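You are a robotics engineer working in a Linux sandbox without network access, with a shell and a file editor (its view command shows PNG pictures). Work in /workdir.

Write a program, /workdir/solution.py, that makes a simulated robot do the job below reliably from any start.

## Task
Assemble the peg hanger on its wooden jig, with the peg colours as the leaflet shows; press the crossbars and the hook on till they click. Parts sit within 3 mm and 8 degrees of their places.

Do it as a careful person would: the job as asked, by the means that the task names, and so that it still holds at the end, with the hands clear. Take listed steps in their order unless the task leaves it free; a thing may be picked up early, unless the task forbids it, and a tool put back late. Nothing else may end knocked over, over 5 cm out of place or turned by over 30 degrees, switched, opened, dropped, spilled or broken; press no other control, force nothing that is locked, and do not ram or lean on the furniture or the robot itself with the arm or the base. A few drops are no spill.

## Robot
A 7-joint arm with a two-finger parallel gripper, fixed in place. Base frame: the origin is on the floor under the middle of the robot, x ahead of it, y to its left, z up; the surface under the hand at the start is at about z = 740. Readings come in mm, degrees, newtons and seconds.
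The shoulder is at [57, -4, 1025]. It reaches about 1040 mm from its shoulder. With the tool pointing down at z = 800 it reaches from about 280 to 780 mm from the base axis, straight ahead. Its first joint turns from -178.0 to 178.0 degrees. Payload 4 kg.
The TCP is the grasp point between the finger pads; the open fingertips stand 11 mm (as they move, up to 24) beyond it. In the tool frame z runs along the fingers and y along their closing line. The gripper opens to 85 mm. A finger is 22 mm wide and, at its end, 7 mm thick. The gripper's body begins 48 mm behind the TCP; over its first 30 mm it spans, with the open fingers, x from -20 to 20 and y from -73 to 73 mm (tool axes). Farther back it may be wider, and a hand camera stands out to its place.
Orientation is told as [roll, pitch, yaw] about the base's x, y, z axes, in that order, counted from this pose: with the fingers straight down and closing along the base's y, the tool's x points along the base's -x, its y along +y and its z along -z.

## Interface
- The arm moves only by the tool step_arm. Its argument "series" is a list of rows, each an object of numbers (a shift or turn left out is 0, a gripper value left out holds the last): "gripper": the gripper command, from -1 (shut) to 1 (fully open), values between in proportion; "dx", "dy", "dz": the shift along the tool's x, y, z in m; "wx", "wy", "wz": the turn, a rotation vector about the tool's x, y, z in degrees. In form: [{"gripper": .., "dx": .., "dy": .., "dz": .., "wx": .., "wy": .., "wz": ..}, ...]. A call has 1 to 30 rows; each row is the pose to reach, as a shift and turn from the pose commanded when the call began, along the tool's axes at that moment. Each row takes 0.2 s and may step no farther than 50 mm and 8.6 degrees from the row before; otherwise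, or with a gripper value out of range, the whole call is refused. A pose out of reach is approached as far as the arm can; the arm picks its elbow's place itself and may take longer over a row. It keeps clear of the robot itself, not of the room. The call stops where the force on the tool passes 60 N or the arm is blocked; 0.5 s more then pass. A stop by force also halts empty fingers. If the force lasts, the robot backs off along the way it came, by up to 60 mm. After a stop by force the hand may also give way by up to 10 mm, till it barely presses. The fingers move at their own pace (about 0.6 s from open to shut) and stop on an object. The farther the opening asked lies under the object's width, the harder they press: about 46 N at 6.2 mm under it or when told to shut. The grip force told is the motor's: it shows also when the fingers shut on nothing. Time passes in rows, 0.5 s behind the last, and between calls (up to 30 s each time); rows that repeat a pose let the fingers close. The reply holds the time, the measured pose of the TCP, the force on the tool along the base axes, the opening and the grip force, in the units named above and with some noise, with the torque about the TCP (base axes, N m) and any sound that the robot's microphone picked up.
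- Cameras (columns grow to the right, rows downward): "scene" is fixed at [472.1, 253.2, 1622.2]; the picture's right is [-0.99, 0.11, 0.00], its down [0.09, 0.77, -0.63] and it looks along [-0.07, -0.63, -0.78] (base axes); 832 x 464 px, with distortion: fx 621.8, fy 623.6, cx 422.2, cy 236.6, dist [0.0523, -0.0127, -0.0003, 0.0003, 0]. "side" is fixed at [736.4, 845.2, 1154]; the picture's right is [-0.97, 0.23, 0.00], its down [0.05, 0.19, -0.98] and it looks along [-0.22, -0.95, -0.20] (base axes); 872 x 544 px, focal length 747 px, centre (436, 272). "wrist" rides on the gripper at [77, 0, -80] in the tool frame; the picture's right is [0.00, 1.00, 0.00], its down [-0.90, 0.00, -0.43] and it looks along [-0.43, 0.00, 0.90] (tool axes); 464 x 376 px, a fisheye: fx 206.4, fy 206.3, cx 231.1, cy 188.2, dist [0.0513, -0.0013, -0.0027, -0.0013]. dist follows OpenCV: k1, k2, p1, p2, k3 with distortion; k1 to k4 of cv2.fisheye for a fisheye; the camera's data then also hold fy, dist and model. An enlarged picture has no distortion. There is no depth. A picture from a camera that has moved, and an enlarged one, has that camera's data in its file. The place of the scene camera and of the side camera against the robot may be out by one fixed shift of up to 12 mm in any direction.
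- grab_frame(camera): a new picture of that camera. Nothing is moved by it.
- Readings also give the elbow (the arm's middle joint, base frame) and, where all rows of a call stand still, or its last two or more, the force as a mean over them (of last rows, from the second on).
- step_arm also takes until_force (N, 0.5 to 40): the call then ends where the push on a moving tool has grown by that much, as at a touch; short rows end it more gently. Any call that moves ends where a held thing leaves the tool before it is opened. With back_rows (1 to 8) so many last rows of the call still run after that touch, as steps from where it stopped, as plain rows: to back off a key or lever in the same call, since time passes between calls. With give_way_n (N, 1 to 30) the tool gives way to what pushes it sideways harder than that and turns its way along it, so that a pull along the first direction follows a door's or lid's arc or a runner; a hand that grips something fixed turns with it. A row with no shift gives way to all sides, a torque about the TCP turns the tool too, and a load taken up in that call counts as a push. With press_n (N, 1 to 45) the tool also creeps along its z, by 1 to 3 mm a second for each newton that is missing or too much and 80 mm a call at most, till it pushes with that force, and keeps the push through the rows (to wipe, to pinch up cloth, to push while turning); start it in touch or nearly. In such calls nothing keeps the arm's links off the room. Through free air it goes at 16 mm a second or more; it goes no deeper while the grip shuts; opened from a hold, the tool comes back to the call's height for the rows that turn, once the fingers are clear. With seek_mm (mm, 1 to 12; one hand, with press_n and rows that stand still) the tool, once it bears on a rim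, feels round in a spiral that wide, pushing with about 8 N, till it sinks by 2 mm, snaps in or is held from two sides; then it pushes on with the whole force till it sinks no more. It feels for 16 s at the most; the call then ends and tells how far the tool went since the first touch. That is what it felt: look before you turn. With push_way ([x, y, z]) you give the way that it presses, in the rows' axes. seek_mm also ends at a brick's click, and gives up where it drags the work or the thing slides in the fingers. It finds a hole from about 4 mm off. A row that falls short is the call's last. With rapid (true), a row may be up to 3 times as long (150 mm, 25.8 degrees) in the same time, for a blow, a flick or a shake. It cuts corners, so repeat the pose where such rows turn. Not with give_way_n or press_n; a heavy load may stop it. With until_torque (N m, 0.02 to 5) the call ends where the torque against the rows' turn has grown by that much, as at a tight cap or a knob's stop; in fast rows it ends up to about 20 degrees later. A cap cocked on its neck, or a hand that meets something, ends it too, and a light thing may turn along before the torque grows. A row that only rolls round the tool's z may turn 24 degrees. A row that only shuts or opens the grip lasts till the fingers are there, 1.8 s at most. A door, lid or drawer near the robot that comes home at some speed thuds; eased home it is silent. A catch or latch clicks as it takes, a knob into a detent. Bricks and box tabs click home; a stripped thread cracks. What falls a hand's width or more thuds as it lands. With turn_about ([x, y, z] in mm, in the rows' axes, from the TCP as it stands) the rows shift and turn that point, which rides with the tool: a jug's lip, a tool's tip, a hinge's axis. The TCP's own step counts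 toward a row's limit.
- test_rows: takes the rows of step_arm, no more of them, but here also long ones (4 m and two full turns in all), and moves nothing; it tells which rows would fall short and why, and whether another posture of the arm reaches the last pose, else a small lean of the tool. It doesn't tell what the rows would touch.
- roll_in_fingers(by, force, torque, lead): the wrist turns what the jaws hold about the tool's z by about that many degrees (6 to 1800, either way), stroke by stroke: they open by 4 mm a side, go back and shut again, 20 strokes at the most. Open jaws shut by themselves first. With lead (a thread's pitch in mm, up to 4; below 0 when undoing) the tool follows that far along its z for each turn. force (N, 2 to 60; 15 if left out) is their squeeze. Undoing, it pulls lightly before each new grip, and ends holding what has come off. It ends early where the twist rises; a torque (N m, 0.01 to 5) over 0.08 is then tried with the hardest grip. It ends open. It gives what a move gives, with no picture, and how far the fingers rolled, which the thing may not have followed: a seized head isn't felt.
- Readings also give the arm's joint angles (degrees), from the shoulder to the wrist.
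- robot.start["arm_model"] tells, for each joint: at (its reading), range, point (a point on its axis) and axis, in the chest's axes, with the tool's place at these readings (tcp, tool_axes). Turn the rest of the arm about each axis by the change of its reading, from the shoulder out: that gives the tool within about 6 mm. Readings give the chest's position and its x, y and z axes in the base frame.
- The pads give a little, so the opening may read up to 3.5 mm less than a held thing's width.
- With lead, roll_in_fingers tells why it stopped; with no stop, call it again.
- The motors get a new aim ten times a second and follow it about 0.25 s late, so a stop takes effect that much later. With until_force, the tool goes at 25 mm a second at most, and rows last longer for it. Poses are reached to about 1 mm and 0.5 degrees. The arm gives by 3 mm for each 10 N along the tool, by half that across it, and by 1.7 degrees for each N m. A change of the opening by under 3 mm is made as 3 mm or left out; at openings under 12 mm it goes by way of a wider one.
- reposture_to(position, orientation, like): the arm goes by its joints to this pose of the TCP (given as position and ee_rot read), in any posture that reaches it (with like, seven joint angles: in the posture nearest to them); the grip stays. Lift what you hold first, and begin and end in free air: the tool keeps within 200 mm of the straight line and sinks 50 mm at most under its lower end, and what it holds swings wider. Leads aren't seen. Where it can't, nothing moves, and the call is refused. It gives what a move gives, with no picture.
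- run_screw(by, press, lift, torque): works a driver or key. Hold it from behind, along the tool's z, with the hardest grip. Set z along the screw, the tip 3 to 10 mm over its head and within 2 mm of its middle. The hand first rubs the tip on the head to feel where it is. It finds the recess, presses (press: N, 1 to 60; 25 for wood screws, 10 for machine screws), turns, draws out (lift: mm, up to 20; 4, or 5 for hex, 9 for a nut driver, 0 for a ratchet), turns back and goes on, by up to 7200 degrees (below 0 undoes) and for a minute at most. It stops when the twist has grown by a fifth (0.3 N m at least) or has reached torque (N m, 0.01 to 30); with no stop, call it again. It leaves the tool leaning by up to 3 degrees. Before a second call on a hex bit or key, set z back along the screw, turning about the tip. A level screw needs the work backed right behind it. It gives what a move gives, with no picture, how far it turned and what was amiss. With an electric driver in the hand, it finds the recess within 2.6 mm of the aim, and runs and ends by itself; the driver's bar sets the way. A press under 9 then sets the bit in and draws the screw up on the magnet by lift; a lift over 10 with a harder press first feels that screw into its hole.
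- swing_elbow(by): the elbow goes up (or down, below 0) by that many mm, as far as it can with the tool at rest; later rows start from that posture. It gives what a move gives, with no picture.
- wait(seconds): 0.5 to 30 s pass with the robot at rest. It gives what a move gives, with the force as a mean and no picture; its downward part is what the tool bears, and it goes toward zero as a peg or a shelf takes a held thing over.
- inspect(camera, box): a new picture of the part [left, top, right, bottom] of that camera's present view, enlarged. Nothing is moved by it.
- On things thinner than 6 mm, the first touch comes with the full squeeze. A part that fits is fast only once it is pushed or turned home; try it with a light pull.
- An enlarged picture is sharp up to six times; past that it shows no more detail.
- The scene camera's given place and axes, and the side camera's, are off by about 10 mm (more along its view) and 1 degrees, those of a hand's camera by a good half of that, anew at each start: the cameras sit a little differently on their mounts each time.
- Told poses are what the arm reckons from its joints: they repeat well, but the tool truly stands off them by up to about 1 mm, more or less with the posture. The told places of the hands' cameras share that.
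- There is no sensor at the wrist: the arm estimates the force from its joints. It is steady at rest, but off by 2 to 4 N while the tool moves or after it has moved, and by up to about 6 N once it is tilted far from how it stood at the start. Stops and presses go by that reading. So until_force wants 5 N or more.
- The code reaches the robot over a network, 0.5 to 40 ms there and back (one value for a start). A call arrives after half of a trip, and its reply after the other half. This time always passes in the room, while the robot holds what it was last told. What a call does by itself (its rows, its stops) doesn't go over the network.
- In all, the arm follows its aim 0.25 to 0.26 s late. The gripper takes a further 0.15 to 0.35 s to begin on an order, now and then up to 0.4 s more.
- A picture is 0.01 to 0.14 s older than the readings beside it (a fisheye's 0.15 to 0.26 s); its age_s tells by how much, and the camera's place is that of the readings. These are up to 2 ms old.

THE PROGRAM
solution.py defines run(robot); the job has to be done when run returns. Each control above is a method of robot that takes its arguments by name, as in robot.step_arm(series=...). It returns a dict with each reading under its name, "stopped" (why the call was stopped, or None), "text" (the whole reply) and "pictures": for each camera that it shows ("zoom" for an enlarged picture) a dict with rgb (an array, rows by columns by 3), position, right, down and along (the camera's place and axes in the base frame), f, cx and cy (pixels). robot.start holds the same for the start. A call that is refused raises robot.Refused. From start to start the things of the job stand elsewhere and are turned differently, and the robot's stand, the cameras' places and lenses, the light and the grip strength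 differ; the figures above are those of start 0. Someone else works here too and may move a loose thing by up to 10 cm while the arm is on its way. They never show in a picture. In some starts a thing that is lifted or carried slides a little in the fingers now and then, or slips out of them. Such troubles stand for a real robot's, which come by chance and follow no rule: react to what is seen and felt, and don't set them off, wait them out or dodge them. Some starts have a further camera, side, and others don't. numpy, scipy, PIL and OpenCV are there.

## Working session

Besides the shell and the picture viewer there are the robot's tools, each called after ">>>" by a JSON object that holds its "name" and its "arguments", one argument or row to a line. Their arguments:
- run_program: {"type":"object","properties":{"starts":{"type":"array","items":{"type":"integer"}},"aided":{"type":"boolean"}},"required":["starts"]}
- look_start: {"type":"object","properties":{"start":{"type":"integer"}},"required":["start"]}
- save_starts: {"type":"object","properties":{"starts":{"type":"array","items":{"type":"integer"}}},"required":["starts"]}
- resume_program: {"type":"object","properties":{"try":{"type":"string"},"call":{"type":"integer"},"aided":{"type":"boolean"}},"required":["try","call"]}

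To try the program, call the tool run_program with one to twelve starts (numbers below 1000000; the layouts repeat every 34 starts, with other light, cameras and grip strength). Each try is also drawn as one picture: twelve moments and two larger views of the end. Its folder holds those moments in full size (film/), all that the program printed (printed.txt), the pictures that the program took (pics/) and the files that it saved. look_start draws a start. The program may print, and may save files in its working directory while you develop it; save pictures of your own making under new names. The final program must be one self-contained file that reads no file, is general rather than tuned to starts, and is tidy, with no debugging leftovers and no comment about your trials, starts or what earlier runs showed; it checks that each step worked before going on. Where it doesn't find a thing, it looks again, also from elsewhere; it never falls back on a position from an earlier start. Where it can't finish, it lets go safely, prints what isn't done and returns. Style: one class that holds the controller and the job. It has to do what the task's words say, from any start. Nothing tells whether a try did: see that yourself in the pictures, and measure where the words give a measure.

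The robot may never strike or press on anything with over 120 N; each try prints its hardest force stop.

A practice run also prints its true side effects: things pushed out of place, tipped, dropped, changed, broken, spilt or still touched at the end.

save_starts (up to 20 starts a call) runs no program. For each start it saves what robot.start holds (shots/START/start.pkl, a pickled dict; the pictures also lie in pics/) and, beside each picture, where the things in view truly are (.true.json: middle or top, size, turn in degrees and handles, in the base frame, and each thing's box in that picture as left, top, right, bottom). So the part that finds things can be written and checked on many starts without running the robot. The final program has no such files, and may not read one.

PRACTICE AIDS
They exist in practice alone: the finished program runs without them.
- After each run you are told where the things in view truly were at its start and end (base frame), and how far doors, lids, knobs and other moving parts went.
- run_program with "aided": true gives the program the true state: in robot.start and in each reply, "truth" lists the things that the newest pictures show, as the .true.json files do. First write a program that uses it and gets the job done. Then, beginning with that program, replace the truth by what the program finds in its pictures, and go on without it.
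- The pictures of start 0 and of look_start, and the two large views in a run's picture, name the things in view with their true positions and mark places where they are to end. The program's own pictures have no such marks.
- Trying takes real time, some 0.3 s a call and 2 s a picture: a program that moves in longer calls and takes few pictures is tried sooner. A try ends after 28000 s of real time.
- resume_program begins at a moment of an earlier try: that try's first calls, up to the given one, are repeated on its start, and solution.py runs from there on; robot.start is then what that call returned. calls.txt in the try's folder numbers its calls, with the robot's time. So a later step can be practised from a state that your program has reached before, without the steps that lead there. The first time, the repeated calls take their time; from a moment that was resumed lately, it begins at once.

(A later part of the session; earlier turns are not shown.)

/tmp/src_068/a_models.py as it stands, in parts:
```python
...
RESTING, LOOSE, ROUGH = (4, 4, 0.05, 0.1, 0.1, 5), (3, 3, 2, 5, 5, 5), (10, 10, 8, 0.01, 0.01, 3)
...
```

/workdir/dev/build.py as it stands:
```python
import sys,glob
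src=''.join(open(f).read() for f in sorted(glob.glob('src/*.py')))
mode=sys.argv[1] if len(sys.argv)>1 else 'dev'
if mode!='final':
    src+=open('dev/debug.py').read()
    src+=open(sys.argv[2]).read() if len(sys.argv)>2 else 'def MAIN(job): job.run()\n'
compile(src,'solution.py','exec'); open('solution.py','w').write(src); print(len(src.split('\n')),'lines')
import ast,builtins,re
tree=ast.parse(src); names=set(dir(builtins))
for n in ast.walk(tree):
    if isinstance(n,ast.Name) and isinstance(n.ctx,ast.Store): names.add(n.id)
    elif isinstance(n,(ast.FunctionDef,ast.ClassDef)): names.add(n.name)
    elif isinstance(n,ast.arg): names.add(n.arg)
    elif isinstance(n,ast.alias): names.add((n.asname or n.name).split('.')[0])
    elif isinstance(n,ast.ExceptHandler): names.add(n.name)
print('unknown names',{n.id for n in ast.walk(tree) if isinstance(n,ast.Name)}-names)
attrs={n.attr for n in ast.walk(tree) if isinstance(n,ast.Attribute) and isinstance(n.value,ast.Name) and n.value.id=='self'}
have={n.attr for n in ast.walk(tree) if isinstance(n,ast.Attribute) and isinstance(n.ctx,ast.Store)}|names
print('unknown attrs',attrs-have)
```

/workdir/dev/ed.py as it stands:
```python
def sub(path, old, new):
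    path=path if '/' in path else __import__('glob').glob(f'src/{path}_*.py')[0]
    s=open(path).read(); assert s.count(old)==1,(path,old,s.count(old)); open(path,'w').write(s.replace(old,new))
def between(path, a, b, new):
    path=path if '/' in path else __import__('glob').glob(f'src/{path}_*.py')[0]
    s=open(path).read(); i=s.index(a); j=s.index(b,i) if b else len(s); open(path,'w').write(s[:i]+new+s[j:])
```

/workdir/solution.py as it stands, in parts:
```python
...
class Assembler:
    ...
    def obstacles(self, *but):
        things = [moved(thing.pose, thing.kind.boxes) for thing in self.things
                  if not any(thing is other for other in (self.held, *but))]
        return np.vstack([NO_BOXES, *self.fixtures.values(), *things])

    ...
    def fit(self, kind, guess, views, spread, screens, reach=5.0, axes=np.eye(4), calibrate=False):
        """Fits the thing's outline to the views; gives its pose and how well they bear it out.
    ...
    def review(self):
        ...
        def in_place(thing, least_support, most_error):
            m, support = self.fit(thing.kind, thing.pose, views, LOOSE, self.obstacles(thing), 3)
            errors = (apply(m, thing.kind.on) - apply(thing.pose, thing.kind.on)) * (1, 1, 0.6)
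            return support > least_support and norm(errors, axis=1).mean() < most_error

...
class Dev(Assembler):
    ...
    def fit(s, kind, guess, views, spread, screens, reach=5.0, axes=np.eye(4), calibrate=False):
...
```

```bash
cd /workdir && python - <<'EOF'
exec(open('dev/ed.py').read())
sub('f','''            m, support = self.fit(thing.kind, thing.pose, views, LOOSE, self.obstacles(thing), 3)
            errors''','''            fits = [self.fit(thing.kind, thing.pose, views, LOOSE, self.obstacles(thing), reach)
                    for reach in ((3,) if thing.kind.drop else (3, 8))]
            m, support = max(fits, key=lambda result: result[1])
            errors''')
EOF
awk 'length>100' src/*.py; python dev/build.py final; cp solution.py /tmp/final_072.py; cat src/a_models.py
```

```text
1867 lines
unknown names set()
unknown attrs set()
"""Assembles the peg hanger on its wooden jig.

The hand camera is calibrated on the jig, and every part is measured by fitting its outline to
the pictures: where it lies, how it sits in the fingers and where it has ended up.
Lengths are in mm, angles in degrees, poses are 4 x 4 matrices.
"""
import itertools
import re
from types import SimpleNamespace

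import cv2
import numpy as np
from numpy.linalg import inv, norm
from scipy.ndimage import distance_transform_edt, gaussian_filter1d
from scipy.spatial.transform import Rotation

X, Y, Z = np.eye(3)


# ---------------------------------------------------------------------------------- geometry

def pose(at=(0, 0, 0), turn=(0, 0, 0)):
    """The pose with this origin and this rotation vector."""
    m = np.eye(4)
    m[:3, :3] = cv2.Rodrigues(np.radians(np.asarray(turn, float)))[0]
    m[:3, 3] = at
    return m


def frame(at, y, z):
    """The pose with this origin and z axis, and with its y axis as near to y as can be."""
    z = unit(z)
    x = unit(np.cross(y, z))
    m = pose(at)
    m[:3, :3] = np.column_stack([x, np.cross(z, x), z])
    return m


def unit(v):
    return np.asarray(v, float) / (norm(v) + 1e-12)


def apply(m, points):
    return np.asarray(points, float) @ m[:3, :3].T + m[:3, 3]


def turn_of(m):
    return Rotation.from_matrix(m[:3, :3]).as_rotvec(degrees=True)


def nudged(m, step, pivot):
    """m shifted by step[:3] and turned by step[3:6] about the pivot."""
    return pose(pivot + step[:3], step[3:6]) @ pose(-pivot) @ m


def raised(m, height):
    return pose(Z * height) @ m


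def backed(tool, distance):
    return tool @ pose(-Z * distance)


def upright(tool):
    return spun(tool[:3, 3], unit(np.cross(tool[:3, 2], -Z)) * slant(tool[:3, 2], -Z)) @ tool


def distance(a, b):
    return norm(a[:3, 3] - b[:3, 3])


def angle(a, b, about):
    return np.degrees(np.arctan2(np.cross(a, b) @ about, a @ b))


def slant(direction, reference=Z):
    return np.degrees(np.arccos(np.clip(direction @ reference, -1, 1)))


CORNERS = np.array(list(itertools.product((-1, 1), repeat=3)), float)


def block(x, y, z, bevel=0.0):
    """A box between these limits; a single number stands for plus and minus that much."""
    limits = np.array([(-v, v) if np.isscalar(v) else sorted(v) for v in (x, y, z)], float)
    half, place = np.diff(limits)[:, 0] / 2, pose(limits.mean(1))
    points = np.vstack([CORNERS * (half - bevel * (1 - axis)) for axis in (X, Y, Z)])
    return SimpleNamespace(place=place, half=half, points=apply(place, np.unique(points, axis=0)))


def rod(start, end, radius, bevel=0.0):
    """A cylinder between two points of the xz plane."""
    start, end = np.array(start, float), np.array(end, float)
    place, reach = frame((start + end) / 2, Y, end - start), norm(end - start) / 2
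    rings = {(radius, reach - bevel), (radius - bevel, reach)}
    points = [(r * np.cos(a), r * np.sin(a), side * h) for r, h in rings for side in (-1, 1)
              for a in np.radians(np.arange(0, 360, 15))]
    return SimpleNamespace(place=place, half=np.array([radius, radius, reach]),
                           points=apply(place, points))


def boxes(solids, m=np.eye(4), grow=0.0):
    """The solids' bounding boxes at pose m, a row each: middle, half sizes and the three axes."""
    rows = []
    for solid in solids:
        place = m @ solid.place
        rows.append(np.vstack([place[:3, 3], solid.half + grow, place[:3, :3].T]))
    return np.array(rows).reshape(-1, 5, 3)


NO_BOXES = boxes([])


def moved(m, rows):
    return np.concatenate([apply(m, rows[:, :1]), rows[:, 1:2], rows[:, 2:] @ m[:3, :3].T], 1)


def corners(rows):
    return rows[:, :1] + (CORNERS * rows[:, 1:2]) @ rows[:, 2:]


def lowest(rows):
    return corners(rows)[..., 2].min()


def gap(first, second, most=25.0):
    """A lower bound of the distance between two sets of boxes; negative where they overlap."""
    spans = [np.einsum("ni,nij->nj", rows[:, 1], abs(rows[:, 2:])) for rows in (first, second)]
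    apart = abs(first[:, None, 0] - second[None, :, 0]) - spans[0][:, None] - spans[1][None]
    i, j = np.nonzero(apart.max(2) < most)
    if not len(i):
        return most
    a, b = first[i], second[j]
    crossed = np.cross(a[:, 2:, None], b[:, None, 2:]).reshape(-1, 9, 3)
    axes = np.concatenate([a[:, 2:], b[:, 2:], crossed], 1)
    length = norm(axes, axis=2)
    room = abs(np.einsum("nkj,nj->nk", axes, a[:, 0] - b[:, 0]))
    for rows in (a, b):
        room -= np.einsum("nki,ni->nk", abs(axes @ rows[:, 2:].transpose(0, 2, 1)), rows[:, 1])
    room = np.where(length > 1e-3, room / np.maximum(length, 1e-3), -np.inf)
    return min(most, room.max(1).min())


def free_share(eye, points, rows):
    """For each point, the share of the way from the eye to it that lies before the first box."""
    shares = np.ones(len(points))
    for middle, half, axes in zip(rows[:, 0], rows[:, 1], rows[:, 2:]):
        start, way = (axes @ (eye - middle))[:, None], axes @ (points - eye).T + 1e-9
        a, b = (-half[:, None] - start) / way, (half[:, None] - start) / way
        enter, leave = np.minimum(a, b).max(0), np.maximum(a, b).min(0)
        shares = np.where((enter < leave) & (enter > 0), np.minimum(shares, enter), shares)
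    return shares


def grown(rows, margin):
    return rows + np.outer([0, 1, 0, 0, 0], np.full(3, margin))


def space(low, high, step=(2.5, 2.5, 4)):
    """A block of space, cut into cells."""
    return SimpleNamespace(origin=pose(low), step=np.array(step, float),
                           size=[int(n) + 1 for n in np.subtract(high, low) / step])


def plan_view(rows, area):
    """A map of the area, 1 where the boxes cover it and 0 elsewhere."""
    covered = np.zeros(area.size[1::-1], np.uint8)
    for box in corners(rows):
        cells = np.rint(apply(inv(area.origin), box)[:, :2] / area.step[:2]).astype(np.int32)
        cv2.fillConvexPoly(covered, cv2.convexHull(cells), 1)
    return covered


def shoved(points, walls, starts, ends, radius):
    """Foresees how a flat thing slides among walls when a round tip is led along each stroke.

    Places are cells of the map of the walls, written as complex numbers, and the thing is a set
    of points. Gives its shift and its turn for each stroke, both zero where it would jam.
    """
    middle, inertia = points.mean(), points.var()
    down, right = distance_transform_edt(walls, return_indices=True)[1] - np.indices(walls.shape)
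    shifts, turns, jammed = 0 * starts, 0 * starts.real, False
    for share in np.repeat(np.linspace(0, 1, 50), 3):
        arms = np.exp(1j * turns)[:, None] * (points - middle)
        spots = middle + shifts[:, None] + arms
        away = spots - (starts + share * (ends - starts))[:, None] + 1e-6
        pushes = looked_up(right + 1j * down, spots) + away * np.maximum(radius / abs(away) - 1, 0)
        hardest = np.arange(len(starts)), abs(pushes).argmax(1)
        push = pushes[hardest] + 1e-9
        moment = (arms[hardest].conj() * push).imag
        give = 1 / (1 + (moment / abs(push)) ** 2 / inertia)
        shifts, turns = shifts + give * push, turns + give * moment / inertia
        jammed |= abs(push) > 2.3
    return shifts * ~jammed, np.degrees(turns) * ~jammed


def looked_up(image, places):
    cells = np.rint([places.imag, places.real]).astype(int)
    return image[tuple(np.clip(cells, 0, len(image) - 1))]


# ---------------------------------------------------------------------------------- the robot

TOOL_DOWN = np.diag([-1.0, 1, -1, 1])
MOUNT = frame((77, 0, -80), (-0.9029, 0, -0.4299), (-0.4299, 0, 0.9029))
HOME = pose((0, 190, 330), Z * 90) @ TOOL_DOWN
LOOKOUT = pose((400, 0, 330), Z * 180) @ TOOL_DOWN @ pose(turn=Y * 25)
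UPPER_ARM, FOREARM, HAND_LENGTH = 421.0, 314.5, 309.5
PAD_WIDTH = 22.0
TABLE_HEIGHT = 740.0
HOVER, REACH_IN, RELEASE = 70.0, 110.0, 8.0
TRIES, SETBACKS, STROKES = 10, 30, 3000
TILTS = (0, 4, -4, 10, -10, 20, -20, 32, -32, 42, -42, 48, -48, 54, -54, 60, -60)
LEANS = (0, -8, 8, -16, 16, -26, 26, -40, 40, -58, 58, -74, 74)
SQUARE = [(0, 0)]
TWISTED = [(skew, lean) for skew in (0, -15, 15, -30, 30) for lean in (0, -4, 4, -10, 10, -18, 18)]


def tip_reach(opening):
    """How far the fingertips stand beyond the TCP."""
    return np.sqrt(57.15 ** 2 - (opening / 2 - 5.5) ** 2) - 33.1


def finger_boxes(opening):
    tip, face = tip_reach(opening), opening / 2
    solids = [block(20, max(68, min(face + 46, 73)), (-82, -48))]
    for side in (-1, 1):
        for width, inner, outer, near, far in ((11, 0, 7.5, 0, 38), (8, 7.5, 14.5, 6, 40),
                                               (19.5, 0.5, 31, 38, 58), (19.5, 0.5, 46, 52, 72)):
            limits = side * (face + inner), side * min(face + outer, 73)
            solids.append(block(width, limits, (tip - far, tip - near)))
    return boxes(solids)


HAND_BOXES = boxes([block(22, 46, (-105, -80)), block(41, 41, (-250, -102)),
                    block(58, 58, (-360, -250)), block((-58, -30), 18, (-124, -80)),
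                    block((50, 107), 21, (-124, -79)), block((39, 90), 48, (-169, -139))])


# ---------------------------------------------------------------------------------- the things

def shape(name, colour, solids, on=(), off=(), rests=(), variants=(), sites=(), **traits):
    """What is known of a kind of thing.

    on and off are points that do and don't show its colour, rests the ways that it comes to lie,
    variants the poses that look alike from afar, and sites the places where it can be gripped.
    rims are points on the edges of its holes, each paired with a point inside the hole.
    entry and drop are the heights over its seat at which it enters and is let go. Fingertips
    that are straddle apart can press on it at the height of its shoulder.
    """
    points = np.vstack([solid.points for solid in solids])
    kind = SimpleNamespace(name=name, colour=colour, solids=solids, points=points,
                           boxes=boxes(solids), middle=(points.min(0) + points.max(0)) / 2,
                           on=np.array(on, float), off=np.array(off, float), sites=sites,
                           rests=[pose(turn=turn) for turn in rests or [(0, 0, 0)]],
                           variants=[np.eye(4), *variants], likes=[np.eye(4), pose(turn=Z * 180)],
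                           rims=np.zeros((0, 2, 3)), top_edges_only=False, clicks=False,
                           small=False, drop=0.0, push=0.0, riders=())
    vars(kind).update(traits)
    return kind


def site(at, across, width, depth, cost=0.0, spare=10.0, most_tilt=90):
    """A grip about a point: the closing line, and how far the pads reach down past the point."""
    return SimpleNamespace(at=np.array(at, float), across=unit(across), width=width, depth=depth,
                           cost=cost, opening=width + spare, most_tilt=most_tilt)


def gripping(kind, m, grip):
    """The tool pose for a grip on a thing at m.

    A grip is a site taken from above, on a long part square to its length, and either way round.
    The hand may be tilted about the closing line and, in a tight place, be askew or lean sideways.
    """
    site, tilt = grip.site, np.radians(max(abs(grip.tilt), 0.01))
    sign = -1 if grip.tilt < 0 else 1
    down = -Z if kind.small else m[2, 0] * m[:3, 0] - Z
    tool = frame(apply(m, site.at), m[:3, :3] @ site.across * grip.side, down)
    rise = max(0, (site.opening / 2 + 7.5) * np.sin(np.radians(abs(grip.lean))) - 0.5)
    tool = tool @ pose(-Z * rise, Z * grip.skew) @ pose(turn=X * grip.lean)
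    chord = min(site.depth / (np.sin(tilt) * np.cos(tilt)), PAD_WIDTH / np.cos(tilt))
    corner = (-sign * (chord / 2 - site.depth * np.tan(tilt)), 0, site.depth)
    return (tool @ pose(corner, Y * grip.tilt)
            @ pose((sign * PAD_WIDTH / 2, 0, -tip_reach(site.width))))


def held_by(tool, m, site):
    """The pose in the tool's frame that a thing at m takes when the pads shut on the site."""
    m = inv(tool) @ m
    at, across = apply(m, site.at), m[:3, :3] @ site.across
    across *= np.sign(across[1])
    return pose(-Y * at[1]) @ spun(at, unit(np.cross(across, Y)) * slant(across, Y)) @ m


def rested(kind, m, floor):
    """The pose nearest to m in which the thing lies on a floor of that height."""
    up = min((m[:3, :3] @ rest[2, :3] for rest in kind.rests), key=slant)
    m = spun(apply(m, kind.middle), unit(np.cross(up, Z)) * slant(up)) @ m
    return raised(m, floor - apply(m, kind.points)[:, 2].min())


def spun(about, turn):
    return pose(about, turn) @ pose(-np.array(about, float))


def grid(xs, ys, zs):
    return list(itertools.product(xs, ys, zs))


BAR_PLACES = (75, 0, -75)
PEG_PLACES = (-68, -33, 33, 68)
CRADLE_FLOOR, SPINE_HEIGHT, BAR_HEIGHT, PEG_SHANK = 70.0, 10.0, 8.0, 57.0
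BAR_REACH, POST = 85.0, 50.0
PAST_UPRIGHT = spun(X * -BAR_REACH, Y * -66) @ spun(Z * BAR_HEIGHT / 2, Y * 180)

JIG = shape(
    "jig", "wood",
    [block(125.8, 60, (8, 8.1))]
    + [block((x - 7.9, x + 7.9), (y - 4.9, y + 4.9), (8, 80), 0.5)
       for x in BAR_PLACES for y in (-50.5, 50.5)]
    + [block((side * 98.6, side * 119.2), 12.4, (8, 77.8)) for side in (-1, 1)],
    on=grid(range(-115, 116, 46), (-52, 0, 52), [8]),
    off=grid(range(-115, 116, 46), (-72, 72), [8]) + grid((-140, 140), (-45, 0, 45), [8]))
JIG_BOXES = np.vstack([JIG.boxes[1:7], boxes(
    [block(126, 60, (0, 8)), block(11.5, 83, (0, 4.5))]
    + [block((side * 98.5, side * 119.3), 12.5, (8, CRADLE_FLOOR)) for side in (-1, 1)]
    + [block((side * 98.5, side * 119.3), (edge * 8.3, edge * 12.5), (8, 78))
       for side in (-1, 1) for edge in (-1, 1)])])

TABLE, HANGER = boxes([block(900, 900, (-50, 0))]), boxes([block(125, 90, (0, 100))])

SOCKETS = grid((-60, -20, 20, 60), (-40, 0, 40), [6])
RACK = shape(
    "rack", "pegs", [block((x - 8, x + 8), (y - 6, y + 6), (63, 72), 0.6) for x, y, _ in SOCKETS],
    on=[(x, y, 70) for x, y, _ in SOCKETS], off=grid((-40, 0, 40), (-20, 20), [70]))
RACK_BOXES = boxes([block(80, (-100, 60), (0, 6)), block(2.2, (-86.2, -81.8), (6, 18))]
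                   + [block((x - 9, x + 9), (y - 8, y + 8), (6, 31)) for x, y, _ in SOCKETS])

LEAFLET = shape(
    "leaflet", "white", [block(210, (-0.1, 0), (0, 305))],
    on=grid(np.linspace(-205, 205, 15), [0], [4.6]),
    off=grid(range(-200, 201, 50), [7], [0.6]) + grid((-216, -221, 216, 221), [0], [4.6]),
    rests=[(30, 0, 0)], middle=np.zeros(3))
PANEL_MIDDLE, PANEL_SCALE = np.array([-101, 0, 45]), 0.41

SPINE = shape(
    "spine", "teal",
    [block(115, 8, (0, SPINE_HEIGHT), 0.3), rod((0, 0, 17), (0, 0, 29), 2, 0.6)]
    + [block((x - 3, x + 3), 5, (9, 17.5), 0.6) for x in BAR_PLACES],
    on=grid(np.linspace(-110, 110, 12), [0], [8]),
    off=grid(range(-100, 101, 50), (-16, 16), [8]) + grid((-123, 123), (-3, 0, 3), [8]),
    rests=[(0, 0, 0), (90, 0, 0), (-90, 0, 0)],
    top_edges_only=True, entry=8.0,
    variants=[spun((0, 0, 7), X * roll) for roll in (90, -90)],
    sites=[site((x, 0, 5), Y, 16, 3, abs(x) / 8) for x in (0, -25, 25, -45, 45, -75, 75)]
    + [site((x, 0, 5), Z, SPINE_HEIGHT, 3, abs(x) / 8) for x in (-25, 25, -50, 50, -100, 100)])

CROSSBAR = shape(
    "crossbar", "white", [block(85, 9.5, (0, BAR_HEIGHT))],
    on=grid((-80, 80, -56, 56, -46, 46, -21, 21, -12, 12), [0], [7]),
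    off=grid(range(-70, 71, 35), (-16, 16), [7]) + grid((-92, 92, *PEG_PLACES), [0], [7]),
    rims=np.array([[(x + side * (half - inset), y, BAR_HEIGHT) for inset in (0, 1)]
                   for x, half in [(0, 6), *zip(PEG_PLACES, [4.6] * 4)]
                   for side in (-1, 1) for y in np.linspace(-3, 3, 6)]),
    rests=[(0, 0, 0), (90, 0, 0), (-90, 0, 0)],
    variants=[spun(Z * 4, X * roll) for roll in (30, -30, 90)],
    top_edges_only=True, entry=19.0, clicks=True, push=28.0, straddle=18.0, shoulder=BAR_HEIGHT,
    sites=[site((x, 0, 4), Y, 19, 2, abs(x) / 2) for x in (0, -20, 20, -50, 50, -74, 74, -82, 82)]
    + [site((x, 0, 4), Z, BAR_HEIGHT, 2, abs(x) / 2) for x in (0, -50, 50, -80, 80)])


def peg_shape(colour):
    shank = block(5.2, 4, (0, PEG_SHANK + 1))
    shank.points = np.array(grid((-5.2, 5.2), (-4, 4), (6, PEG_SHANK + 1))
                            + grid((-3.1, 3.1), (-4, 4), [0]))
    return shape(
        colour + " peg", colour, [block(8, 6, (PEG_SHANK, 66), 0.7), shank],
        on=grid([0], [0], (62, 30, 54, 46, 20, 10, 38)),
        off=grid((-14, 14), [0], [62]) + grid([0], (-13, 13), [62]) + [Z * 73, Z * -6],
        rests=[(0, 0, 0), (-88, 0, 0), (0, 87, 0), (88, 0, 0), (0, -87, 0)], small=True,
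        entry=PEG_SHANK, drop=20.0, straddle=0.0, shoulder=66.0,
        variants=[spun((0, 0, 33), Z * turn) for turn in (90, 45, -45)]
        + [spun((0, 0, 33), 180 * unit(axis)) for axis in (X, X + Y)],
        sites=[site(Z * 61.5, Y, 12, 14.5, 0, 9, 20), site(Z * 61.5, X, 16, 14.5, 10, 9, 20),
               site(Z * 61.5, Y, 12, 6.5, 22, 9), site(Z * 61.5, X, 16, 4.5, 24, 9),
               site(Z * 61.5, Y, 12, 2.5, 35, 9, 20), site(Z * 33, Z, 66, 3, 60, 10, 10)]
        + [site(Z * z, across, width, 3, 40, 12, 32) for z in (12, 26, 40)
           for across, width in ((Y, 8), (X, 10.4))])


RING, RING_RADIUS, WIRE_RADIUS = Z * 51.5, 18.0, 3.0


def ring_ray(degrees):
    return X * np.sin(np.radians(degrees)) + Z * np.cos(np.radians(degrees))


WIRE = [Z * 17, Z * 27] + [RING + RING_RADIUS * ring_ray(a) for a in np.linspace(-115, 110, 8)]
HOOK = shape(
    "hook", "teal",
    [rod((0, 0, 0), (0, 0, 18), 8, 0.3)]
    + [rod(a, b, WIRE_RADIUS) for a, b in zip(WIRE, WIRE[1:])],
    on=[Z * 9, WIRE[5], Z * 3, Z * 15, (WIRE[1] + WIRE[2]) / 2] + WIRE[1:],
    off=[RING, RING + 8 * Z, RING - 8 * X, Z * -7, Z * 80, (13, 0, 29), (-14, 0, 23)],
    rests=[(0, 0, 0), (95, 0, 0), (-95, 0, 0)], likes=[np.eye(4)], entry=11.0, clicks=True,
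    small=True, push=48.0,
    sites=[site(Z * 10, X, 16, 6), site(Z * 17, X, 16, 7, 2), site(Z * 24, Y, 6, 4.5, 0, 16)]
    + [site((0, y, 10), X, 16, 3, 25 + 12 * abs(y), 8, 10) for y in (0, -1.5, 1.5)]
    + [site(RING + 15.6 * ring_ray(a), ring_ray(a), 11, depth, 50 - 4 * depth, 8, 32)
       for a in range(-75, 76, 15) for depth in (2.6, 3.4, 4.2)]
    + [site(RING + aside * ring_ray(a - 90), ring_ray(a), 41, 4, 70, 11, 4)
       for a in (65, 80, 95, 110) for aside in (-9, -5, 0, 5, 9)])
PEGS = {colour: peg_shape(colour) for colour in ("red", "yellow", "blue")}
PARTS = {kind.name: (kind, count) for kind, count
         in [(CROSSBAR, 3), (SPINE, 1), (HOOK, 1)] + [(peg, 4) for peg in PEGS.values()]}


def hanger_shape(spine, riders):
    """The spine with the parts that ride on it; pegs slide up when it is set on the table."""
    kind = SimpleNamespace(**vars(SPINE))
    kind.riders, kind.likes, kind.variants = riders, [np.eye(4)], [np.eye(4)]
    kind.rests, kind.sites = SPINE.rests[:1], [site((x, 0, 5), Y, 16, 3) for x in (-37.5, 37.5)]
    kind.on = np.array(grid((-108, 108, -95, 95, -52, 52, -38, 38, -24, 24), [0], [8]), float)
    kind.off = np.array(grid((-100, -38, 38, 100), (-16, 16), [8]) + grid((-123, 123), [0], [8]))
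    for rider in riders:
        m = inv(spine.pose) @ rider.pose
        if rider.kind.drop:
            kind.boxes = np.vstack([kind.boxes, boxes([block(12, 10, (0, 66 - m[2, 3]))], m)])
        else:
            kind.boxes = np.vstack([kind.boxes, moved(m, rider.kind.boxes)])
            kind.points = np.vstack([kind.points, apply(m, rider.kind.points)])
    return kind


# How far a pose may be off, in shifts and turns, for a thing that lies flat and for any other.
RESTING, LOOSE, ROUGH = (4, 4, 0.05, 0.1, 0.1, 5), (3, 3, 2, 5, 5, 5), (10, 10, 8, 0.01, 0.01, 3)
SEATED, IN_JIG = (0.5, 0.5, 3, 1, 1, 3), (1.5, 1.5, 0.05, 0.1, 0.1, 0.6)
IN_FINGERS, SLID = (0.7, 0.5, 2, 0.5, 0.8, 0.7), (4, 0.5, 4, 2, 8, 2)
GAUGED, STANDING = (0.7, 0.5, 0.03, 0.3, 0.3, 0.7), (1, 1, 0.05, 1, 1, 3)


def new_thing(kind, m, spread):
    return SimpleNamespace(kind=kind, pose=m, spread=spread, seated=False)


def new_step(kind, seat, on):
    return SimpleNamespace(kind=kind, seat=seat, on=on, thing=None, tries=0)


def cheapest_first(options):
    return sorted(options, key=lambda option: option.cost)


def middle_of(thing):
    return apply(thing.pose, thing.kind.middle)


def room_to_hanger(thing):
    return gap(moved(thing.pose, thing.kind.boxes), HANGER)


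def white_balance(rgb):
    """The gains that take out colour cast and dimness, if the brightest thing in view is white."""
    pixels = rgb.reshape(-1, 3)
    pixels = pixels[pixels.max(1) < 250]
    level = pixels.min(1)
    white = np.median(pixels[level >= np.percentile(level, 92)], axis=0)
    tint, gain = white.mean() / white, 195 / white.mean()
    return np.float32(np.clip(tint, 0.8, 1.25) * np.clip(gain, 0.9, 2))


def colour_map(rgb, colour):
    """How much each pixel looks like that colour, from 0 to 1."""
    if colour == "pegs":
        return np.max([colour_map(rgb, name) for name in PEGS], axis=0)
    r, g, b = cv2.split(cv2.GaussianBlur(rgb, (0, 0), 0.7))
    top = np.maximum(np.maximum(r, g), b) + 12
    if colour in ("white", "grey"):
        low = np.minimum(np.minimum(r, g), b)
        level = low / max(np.percentile(low, 99), 150)
        return np.clip((level - 0.35) / (0.45 if colour == "white" else 0.15), 0, 1)
    if colour == "wood":
        return np.clip((g - b - abs(r + b - 2 * g) / 2 - 8) / 20, 0, 1)
    lead, low, high = {
        "teal": (np.minimum(g, b) - r - abs(g - b), 0.12, 0.36),
        "red": (r - np.maximum(g, b) - 1.5 * abs(g - b), 0.08, 0.26),
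        "yellow": (g - b - 1.3 * abs(r - g), 0.04, 0.18),
        "blue": (b - np.maximum(r, g), 0.08, 0.26),
        "brown": (r - b, 0.10, 0.22)}[colour]
    return np.clip((lead / top - low) / (high - low), 0, 1)


class Trouble(Exception):
    """A step did not go as planned."""
```

```bash
cd /workdir && cat src/b_move.py src/d_survey.py
```

```text
class Assembler:
    """The controller of the arm, and the job that it does.

    Poses are kept in the jig's frame: its origin is on the table under the middle of the jig,
    x runs to the left along the spine and y toward the robot.
    """

    def __init__(self, robot):
        self.robot, self.mount, self.balance = robot, MOUNT, np.ones(3, np.float32)
        self.origin = pose(Z * TABLE_HEIGHT)
        joints = robot.start["arm_model"]["point"]
        self.shoulder = np.add(robot.start["chest position"], (*joints[0][:2], joints[1][2]))
        self.fixtures, self.things, self.steps, self.failed_grips = {}, [], [], []
        self.table = self.leaflet = self.rack = self.hanger = self.held = self.grip = None
        self.clicked, self.held_width, self.idle_push, self.kept_free = False, 0.0, 0.0, NO_BOXES
        self.random = np.random.default_rng(0)
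        self.note(robot.start)
        self.aim = self.tool

    # ------------------------------------------------------------------------------ moving

    def note(self, reply):
        """Takes over the readings of a reply."""
        tool = pose(reply["position"])
        tool[:3, :3] = Rotation.from_euler("xyz", reply["ee_rot"], degrees=True).as_matrix()
        self.tool = inv(self.origin) @ tool @ TOOL_DOWN
        self.joints, self.opening = reply["joint angles"], reply["opening"]
        self.push = reply["wrist_force"][2]
        for sound in re.findall("snap|click|pop", str(reply.get("heard"))):
            self.clicked = sound != "pop"
        return reply["stopped"]

    def drive(self, poses, opening=None, **options):
        """Leads the tool through the poses; tells why it was stopped, if it was.

        Rows count from the pose last commanded, which is kept track of as the aim.
        """
        for first in range(0, len(poses), 24):
            rows = []
            for m in poses[first:first + 24]:
                local = inv(self.aim) @ m
                values = [*local[:3, 3] / 1000, *turn_of(local)]
                rows.append(dict(zip(("dx", "dy", "dz", "wx", "wy", "wz"), map(float, values))))
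                if opening is not None:
                    rows[-1]["gripper"] = float(np.clip(opening / 42.5 - 1, -1, 1))
            stopped, self.aim = self.note(self.robot.step_arm(series=rows, **options)), m
            if stopped or distance(self.tool, m) > 45:
                self.aim = self.tool
                return stopped or "out of reach"
        return None

    def move(self, poses, opening=None):
        """Moves through free air and learns from where the arm comes to rest.

        A large error is a lasting offset of the aim, a small one mostly the joints' friction.
        """
        stopped = self.drive(poses + poses[-1:] * 2, opening)
        if stopped:
            raise Trouble(f"the arm was stopped on its way ({stopped})")
        error = np.append(self.tool[:3, 3] - self.aim[:3, 3], turn_of(self.tool @ inv(self.aim)))
        gains = np.clip(abs(error) / (1.6, 1.6, 1.6, 1, 1, 1), 0.35, 1)
        self.aim, self.idle_push = nudged(self.aim, gains * error, self.aim[:3, 3]), self.push

    def posture(self, tool):
        """The arm at a tool pose, elbow up: its bearing and span, and the wrist's three joints."""
        tool = self.origin @ tool
        line = tool[:3, 3] - tool[:3, 2] * HAND_LENGTH - self.shoulder
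        span = norm(line)
        along = (UPPER_ARM ** 2 - FOREARM ** 2 + span ** 2) / (2 * span)
        up = unit(Z * span ** 2 - line * line[2]) * np.sqrt(max(UPPER_ARM ** 2 - along ** 2, 0))
        forearm = unit(line * (1 - along / span) - up)
        wrist_axis, elbow_axis = unit(np.cross(forearm, tool[:3, 2])), unit(np.cross(Z, line))
        x, y = forearm @ tool[:3, :2]
        return SimpleNamespace(bearing=np.degrees(np.arctan2(line[1], line[0])), span=span,
                               twist=slant(wrist_axis, elbow_axis),
                               bend=slant(forearm, tool[:3, 2]), roll=np.degrees(np.arctan2(y, x)))

    def reaches(self, tool):
        arm = self.posture(tool)
        return arm.span < 727 and arm.twist < 100 and 27 < arm.bend < 112 and abs(arm.roll) < 165

    def drawn_in(self, tool):
        """The tool pose, shifted toward the robot as far as the arm needs."""
        inward = unit((apply(inv(self.origin), self.shoulder) - tool[:3, 3]) * (1, 1, 0))
        while self.posture(tool).span > 720 and norm((self.origin @ tool)[:2, 3]) > 350:
            tool = pose(inward * 10) @ tool
        return tool

    def line(self, start, end, stride=42.0):
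        """Poses from start to end, turning the way round that the last joint allows."""
        leans = [unit(np.cross(-Z, m[:3, 2])) * slant(m[:3, 2], -Z) for m in (start, end)]
        yaws = [angle(Y, (pose(turn=-lean) @ m)[:3, 1], Z) for lean, m in zip(leans, (start, end))]
        arms = [self.posture(m) for m in (start, end)]
        turn = yaws[1] - yaws[0]
        allowed = arms[1].roll + arms[1].bearing - arms[0].roll - arms[0].bearing
        if norm(turn_of(inv(start) @ end)) < 10:
            allowed = 0
        turn += 360 * round((allowed - turn) / 360)
        count = max(distance(start, end) / stride,
                    (abs(turn) + norm(leans[1] - leans[0])) / min(7.0, stride / 3))
        return [pose(start[:3, 3] * (1 - t) + end[:3, 3] * t, leans[0] * (1 - t) + leans[1] * t)
                @ pose(turn=Z * (yaws[0] + turn * t)) @ TOOL_DOWN
                for t in np.linspace(0, 1, int(count) + 2)[1:]]

    def obstacles(self, *but):
        things = [moved(thing.pose, thing.kind.boxes) for thing in self.things
                  if not any(thing is other for other in (self.held, *but))]
        return np.vstack([NO_BOXES, *self.fixtures.values(), *things])

    def body(self, opening):
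        """The hand with what it holds, as boxes in the tool's frame."""
        held = moved(self.grip, self.held.kind.boxes) if self.held else NO_BOXES
        return np.vstack([HAND_BOXES, finger_boxes(opening), held])

    def travel(self, target, opening=None):
        """Takes the hand up, over everything and down to a pose in free air."""
        body, obstacles = self.body(max(self.opening, opening or 0)), self.obstacles()
        headroom = 15 + max([95] + [apply(thing.pose, thing.kind.points)[:, 2].max()
                                    for thing in self.things if thing is not self.held])

        def aloft(tool, shift=(0, 0, 0)):
            rise = max(0, headroom - lowest(moved(tool, body)))
            return self.drawn_in(pose(shift) @ raised(tool, rise))

        def path(stops, stride):
            return [m for a, b in zip([self.aim] + stops, stops) if not np.allclose(a, b)
                    for m in self.line(a, b, stride)]

        def room(poses):
            return min([12] + [gap(moved(m, body), obstacles) for m in poses])

        def merit(stops):
            poses = path(stops, 18)
            return min(enough, room(poses)) - 4 * any(self.posture(m).bend < 25 for m in poses)

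        if distance(self.aim, target) < 3 and norm(turn_of(inv(self.aim) @ target)) < 3:
            return self.move([target], opening)
        if gap(moved(target, self.body(opening or self.opening)), obstacles) < -2:
            raise Trouble("no room for the hand")
        if self.awkward() and distance(self.aim, HOME) > 10:
            self.move(path([aloft(self.aim), pose(HOME[:3, 3] - self.aim[:3, 3]) @ self.aim], 42))
            self.straighten(HOME)
        up, over = aloft(self.aim), aloft(target)
        routes = [[up, over, target]] + [
            [up, aloft(upright(up), shift), aloft(upright(over), shift), over, target]
            for shift in ((0, 0, 0), (0, 0, 40), (0, 70, 20), (0, 150, 50), (80, 150, 50))]
        enough = room([self.aim, target]) - 1
        route = max(routes, key=merit)
        if room(path(route, 18)) < min(enough, 1):
            raise Trouble("no free way for the hand")
        self.move(path(route, 42) + [target], opening)
        if distance(self.tool, target) > 2:
            self.settle(target)

    def settle(self, target, tolerance=2.0):
        """Moves straight to a pose nearby, and again if the error is beyond the tolerance."""
        for _ in range(3):
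            self.move(self.line(self.aim, target, 20))
            if distance(self.tool, target) + norm(turn_of(inv(self.tool) @ target)) < tolerance:
                return
        if distance(self.tool, target) > max(2.5, tolerance):
            raise Trouble("the arm does not reach its aim")

    def feel(self, *legs):
        """Moves slowly along legs, each a pose and a stride; tells whether something was met."""
        poses = [self.aim]
        for target, stride in legs:
            poses += self.line(poses[-1], target, stride)
        stopped = self.drive(poses[1:] + [target] * 2, until_force=8)
        return bool(stopped) or distance(self.tool, target) > 2.2

    def set_fingers(self, opening):
        self.drive([self.aim] * 3, opening)

    def awkward(self):
        """Whether the elbow has swung far aside or the wrist has flipped over."""
        return (abs(self.joints[2]) > 60 or min(self.joints[1], self.joints[5]) < 0
                or abs(self.joints[6] - self.posture(self.tool).roll) > 70)

    def straighten(self, target):
        """Goes to a pose in free air by the joints, into the plain posture."""
        arm, goal = self.posture(target), self.origin @ target @ TOOL_DOWN
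        self.note(self.robot.reposture_to(
            position=goal[:3, 3].tolist(),
            orientation=Rotation.from_matrix(goal[:3, :3]).as_euler("xyz", degrees=True).tolist(),
            like=[float(v) for v in (arm.bearing, 25, 0, 70, 0, arm.bend, arm.roll)]))
        self.aim = self.tool

    # ------------------------------------------------------------------------------ surveying

    def look_from(self, eye, heading, lean, points=None):
        """Takes the camera to a place and looks at the points, or else at all that lies below."""
        for less in range(0, 30, 5):
            tool = pose(turn=Z * heading) @ TOOL_DOWN @ pose(turn=Y * (lean - less))
            tool[:3, 3] = eye - apply(tool, MOUNT[:3, 3])
            if self.posture(tool).bend > 28 and self.posture(tool).twist < 100:
                break
        tool, walls = self.drawn_in(tool), self.fixtures.get("walls", NO_BOXES)
        while gap(moved(tool, self.body(85)), walls) < 20:
            tool = pose(10 * unit((Y * 100 - tool[:3, 3]) * (1, 1, 0))) @ tool
        self.travel(tool, None if self.held else 85)
        if points is None:
            points = (self.tool @ MOUNT)[:3, 3] * (1, 1, 0) + grid((-190, 190), (-190, 190), [0])
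        return self.look(points)

    def move_frame(self, m):
        self.origin, self.tool, self.aim = self.origin @ m, inv(m) @ self.tool, inv(m) @ self.aim

    def spot_jig(self, view, area):
        """Moves the frame to the jig if the view shows it."""
        view.rgb = view.rgb * white_balance(view.rgb)
        self.screen([view], NO_BOXES)
        volume = self.evidence([view], "wood", area)
        score, m = self.best_match(JIG, volume, area, self.turns_of(JIG))
        if score < 0.45:
            return False
        m[2, 3] = 0
        if (apply(inv(self.origin), self.shoulder) - m[:3, 3]) @ m[:3, 1] < 0:
            m = m @ pose(turn=Z * 180)
        self.move_frame(m)
        return True

    def measure_jig(self):
        """Looks at the jig from close by and calibrates the hand camera on it."""
        self.fixtures["leaflet"] = boxes([block(300, (-20, 0), (0, 320))], pose(Y * -70, X * 30))
        if self.awkward() or not self.reaches(self.tool):
            self.straighten(HOME)
        view = self.look_from((0, 60, 380), 90, 15, grid((-200, 200), (-140, 140), [0]))
        self.balance = self.balance * white_balance(view.rgb)
        if not self.spot_jig(view, space((-250, -200, 8), (250, 200, 8), (2.5, 2.5, 5))):
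            return False
        self.fixtures["jig"] = JIG_BOXES
        views = [self.look_from(*stance, JIG.points) for stance in (
            ((180, 10, 320), 90, 15), ((0, 10, 310), 90, 15), ((-180, 10, 320), 90, 15),
            ((-15, 20, 240), 0, 25), ((-95, 20, 225), 0, -12), ((0, -30, 235), 90, 0),
            ((95, 20, 225), 180, -12), ((15, 20, 240), 180, 25))]
        results = []
        for nearer in (0, 18, -18):  # The camera's place is least sure along its view.
            self.mount = MOUNT @ pose(Z * nearer)
            m, support = self.fit(JIG, np.eye(4), views, ROUGH, NO_BOXES, 30, calibrate=True)
            results.append((support, m, self.mount))
        support, m, self.mount = max(results, key=lambda result: result[0])
        self.move_frame(m)
        return support > 0.6

    def find_jig(self):
        """Finds the jig in the scene camera's picture, or else by looking round with the hand."""
        around = space((-300, -950, 8), (950, 950, 8), (5, 5, 5))
        for bearing in (None, -45, 0, 45, -90, 90):
            self.move_frame(inv(self.origin) @ pose(Z * TABLE_HEIGHT))
            self.fixtures, self.things, self.rack, self.mount = {}, [], None, MOUNT
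            if bearing is None:
                view = self.view_of(self.robot.start["pictures"]["scene"], on_hand=False)
            else:
                tool = pose(turn=Z * bearing) @ LOOKOUT
                self.straighten(tool)
                view = self.look(apply(tool, grid((-300, 100), (-350, 350), [350])))
            if self.spot_jig(view, around) and self.measure_jig():
                return
        raise Trouble("the jig is not to be seen")

    def overview(self, shift=(0, 0, 0)):
        """Pictures that together show the whole table."""
        return [self.look_from(np.add(eye, shift), 90, 25) for eye in (
            (330, 60, 330), (380, -130, 330), (200, -70, 330), (130, 70, 330), (-40, -70, 330),
            (-110, 70, 330), (-200, -120, 330), (-310, -140, 330), (-300, 60, 330))]

    def find_table(self, views):
        """Measures the table top; walls stand along its far side and its right end."""
        area = space((-520, -400, 0), (640, 260, 0), (4, 4, 4))
        top = self.evidence(views, "brown", area)[0] > 0.5
        columns, rows = (np.flatnonzero(top.mean(axis) > 0.16) for axis in (0, 1))
        if min(len(columns), len(rows)) < 60:
            raise Trouble("the table cannot be made out")
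        self.table = apply(area.origin, [(4 * columns[k], 4 * rows[k], 0) for k in (0, -1)])[:, :2]
        x, y = self.table[0]
        self.fixtures["walls"] = boxes([block((x - 100, x), 1500, (0, 900)),
                                        block(1500, (y - 100, y), (0, 900))])

    def find_leaflet(self, views):
        area = space((-420, -260, 4), (420, -40, 4), (3, 3, 4))
        turns = [(pose(turn=Z * yaw) @ LEAFLET.rests[0], 0) for yaw in range(-20, 21)]
        score, m = self.best_match(LEAFLET, self.evidence(views, "white", area), area, turns)
        if score < 0.4:
            raise Trouble("the leaflet is not to be seen")
        m[2, 3] = 0
        self.leaflet = self.fit(LEAFLET, m, views, (10, 6, 0.01, 1, 0.01, 2), JIG_BOXES, 12)[0]
        stand = self.leaflet @ pose(turn=X * -30)
        self.fixtures["leaflet"] = np.vstack([
            boxes([block(212, (-30, 1), (0, 308))], self.leaflet),
            boxes([block(212, (-190, -30), (0, 40)), block(212, (-190, -90), (0, 150))], stand)])

    def read_leaflet(self):
        """The peg colours of the leaflet's view from above, by crossbar and by hole."""
        places = list(itertools.product(BAR_PLACES, PEG_PLACES))
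        marks = apply(self.leaflet, [PANEL_MIDDLE + PANEL_SCALE * np.array([x, 0, -y])
                                     for x, y in places])
        for shift in ((0, 0, 0), (60, 20, 20), (-60, 20, 20)):
            view = self.look_from(marks.mean(0) + (0, 90, 200) + shift, 90, 35, marks)
            maps = [cv2.blur(self.coloured(view, colour), (5, 5)) for colour in PEGS]
            to_camera, readings = inv(self.camera_of(view)), []
            for offset in grid(range(-12, 13), [0], range(-8, 9)):
                spots = self.pixels(view, apply(to_camera, marks + self.leaflet[:3, :3] @ offset))
                columns, rows = np.clip(spots, 0, np.array(maps[0].shape[::-1]) - 1).astype(int).T
                readings.append(np.array([image[rows, columns] for image in maps]))
            reading = max(readings, key=lambda shares: shares.max(0).sum())
            if reading.max(0).min() > 0.3 and (np.bincount(reading.argmax(0)) == 4).all():
                return dict(zip(places, (list(PEGS.values())[k] for k in reading.argmax(0))))
        raise Trouble("the leaflet cannot be read")

    def find_rack(self, views):
        area = space((*self.table[0], 70), (*self.table[1], 70))
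        self.screen(views, self.fixtures["leaflet"])
        volume = self.evidence(views, "pegs", area)
        turns = [(pose(turn=Z * yaw), 0) for yaw in range(-90, 90, 2)]
        score, m = self.best_match(RACK, volume, area, turns)
        if score < 0.5:
            raise Trouble("the rack is not to be seen")
        self.rack = self.fit(RACK, m, views, RESTING, JIG_BOXES)[0]
        self.fixtures["rack"] = moved(self.rack, RACK_BOXES)

    def missing(self, kind):
        parts = [part for thing in self.things for part in (thing, *thing.kind.riders)]
        return PARTS[kind.name][1] - sum(part.kind.name == kind.name for part in parts)

    def forget(self, thing):
        self.things = [other for other in self.things if other is not thing]

    def floor_under(self, point):
        plates = [(JIG_BOXES[6], 8), (self.fixtures["rack"][0], 6)]
        return max([0] + [height for box, height in plates
                          if (abs(box[2:4] @ (point - box[0])) < box[1, :2]).all()])

    def identify(self, kind, guess, views):
        """Measures a thing from a rough pose; gives it with the support that the views lend it."""
        screens = self.obstacles()
        m, support = max((self.fit(kind, guess @ variant, views, LOOSE, screens)
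                          for variant in kind.variants), key=lambda result: result[1])
        flat = rested(kind, m, self.floor_under(apply(m, kind.middle)))
        if norm(apply(flat, kind.on) - apply(m, kind.on), axis=1).max() < 5:
            flat, flat_support = self.fit(kind, flat, views, RESTING, screens, 3)
            if flat_support > 0.7 * support:
                return new_thing(kind, flat, RESTING), support
        return new_thing(kind, m, LOOSE), support

    def close_ups(self, point):
        """Enlarged pictures of a place from three sides; what is held stays over the table."""
        eyes = point * (1, 1, 0) + [(-90, -30, 310), (90, -30, 310), (0, 130, 290)]
        eyes[:, 1] = np.clip(eyes[:, 1], -130, self.table[1, 1] - 200 if self.held else 220)
        return [self.look_from(eye, 90, 25, point + CORNERS * 60) for eye in eyes]

    def search(self, kind, views, wary=True):
        """Adds the missing things of a kind; where the views leave doubt, it looks closer.

        A wary search shuns the leaflet and known things of the same colour; the next one looks
        on top of them.
        """
        area = space((*self.table[0], 3), (*self.table[1] + (170, 50), 111 if wary else 171))
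        leaflet, colour = self.fixtures["leaflet"][:1], kind.colour
        scenery = [leaflet if wary else NO_BOXES]
        if kind is CROSSBAR:
            colour = colour if wary else "grey"
            floor = boxes([block(1500, (self.table[1, 1], 1500), (-20, -10))])
            scenery = [leaflet, floor, self.fixtures["walls"]]
        doubted, ruled_out = [], NO_BOXES
        for _ in range(self.missing(kind) + 8):
            if not self.missing(kind):
                return
            alike = [moved(thing.pose, thing.kind.boxes) for thing in self.things
                     if thing is not self.held
                     and (thing.kind.colour == kind.colour or thing.kind.riders)]
            self.screen(views, self.obstacles(), np.vstack(scenery + alike * wary))
            volume = self.evidence(views, colour, area)
            volume *= np.pad(plan_view(ruled_out, area)[1:-1, 1:-1] == 0, 1)
            for leans in ((0,), LEANS):
                score, m = self.best_match(kind, volume, area, self.turns_of(kind, leans))
                if score > 0.75:
                    break
            if score < 0.3:
                break
            thing, support = self.identify(kind, m, views)
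            own, point = boxes(kind.solids, thing.pose), middle_of(thing)
            found = (support > 0.4 and abs(gap(own, np.vstack([self.obstacles(), TABLE]))) < 9
                     and all(gap(own, other) > -4 for other in alike))
            unsure = (thing.spread is LOOSE or kind.drop) if found else wary and score > 0.6
            if unsure and len(doubted) < 4 and all(norm(point - p) > 50 for p in doubted):
                doubted.append(point)
                views = views + self.close_ups(point)
            elif found:
                self.things.append(thing)
            else:
                ruled_out = np.vstack([ruled_out, grown(own, 5)])
        if wary and not kind.drop:
            self.search(kind, views, wary=False)

    def find_parts(self, views):
        """Finds all parts that are neither seated nor in the hand."""
        self.things = [thing for thing in self.things if thing.seated or thing is self.held]
        for socket in SOCKETS:
            m = self.rack @ pose(socket)
            support, peg = max(((self.fit(peg, m, views, STANDING, self.obstacles(), 2)[1], peg)
                                for peg in PEGS.values()), key=lambda result: result[0])
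            if support > 0.4 and self.missing(peg):
                self.things.append(new_thing(peg, m, RESTING))
        for kind, _ in PARTS.values():
            self.search(kind, views)

    def survey(self):
        """Looks over the whole table, from other places too if something is not found."""
        for shift in ((0, 0, 0), (45, 35, -30), (-50, -30, -15)):
            views = self.overview(shift)
            self.screen(views, NO_BOXES)
            try:
                if self.rack is None:
                    self.find_table(views)
                self.find_leaflet(views)
                if self.rack is None:
                    self.find_rack(views)
            except Trouble as trouble:
                print(trouble)
                continue
            self.find_parts(views)
            if not any(self.missing(kind) for kind, _ in PARTS.values()):
                return
        if self.rack is None:
            raise Trouble("the workplace cannot be made out")
```

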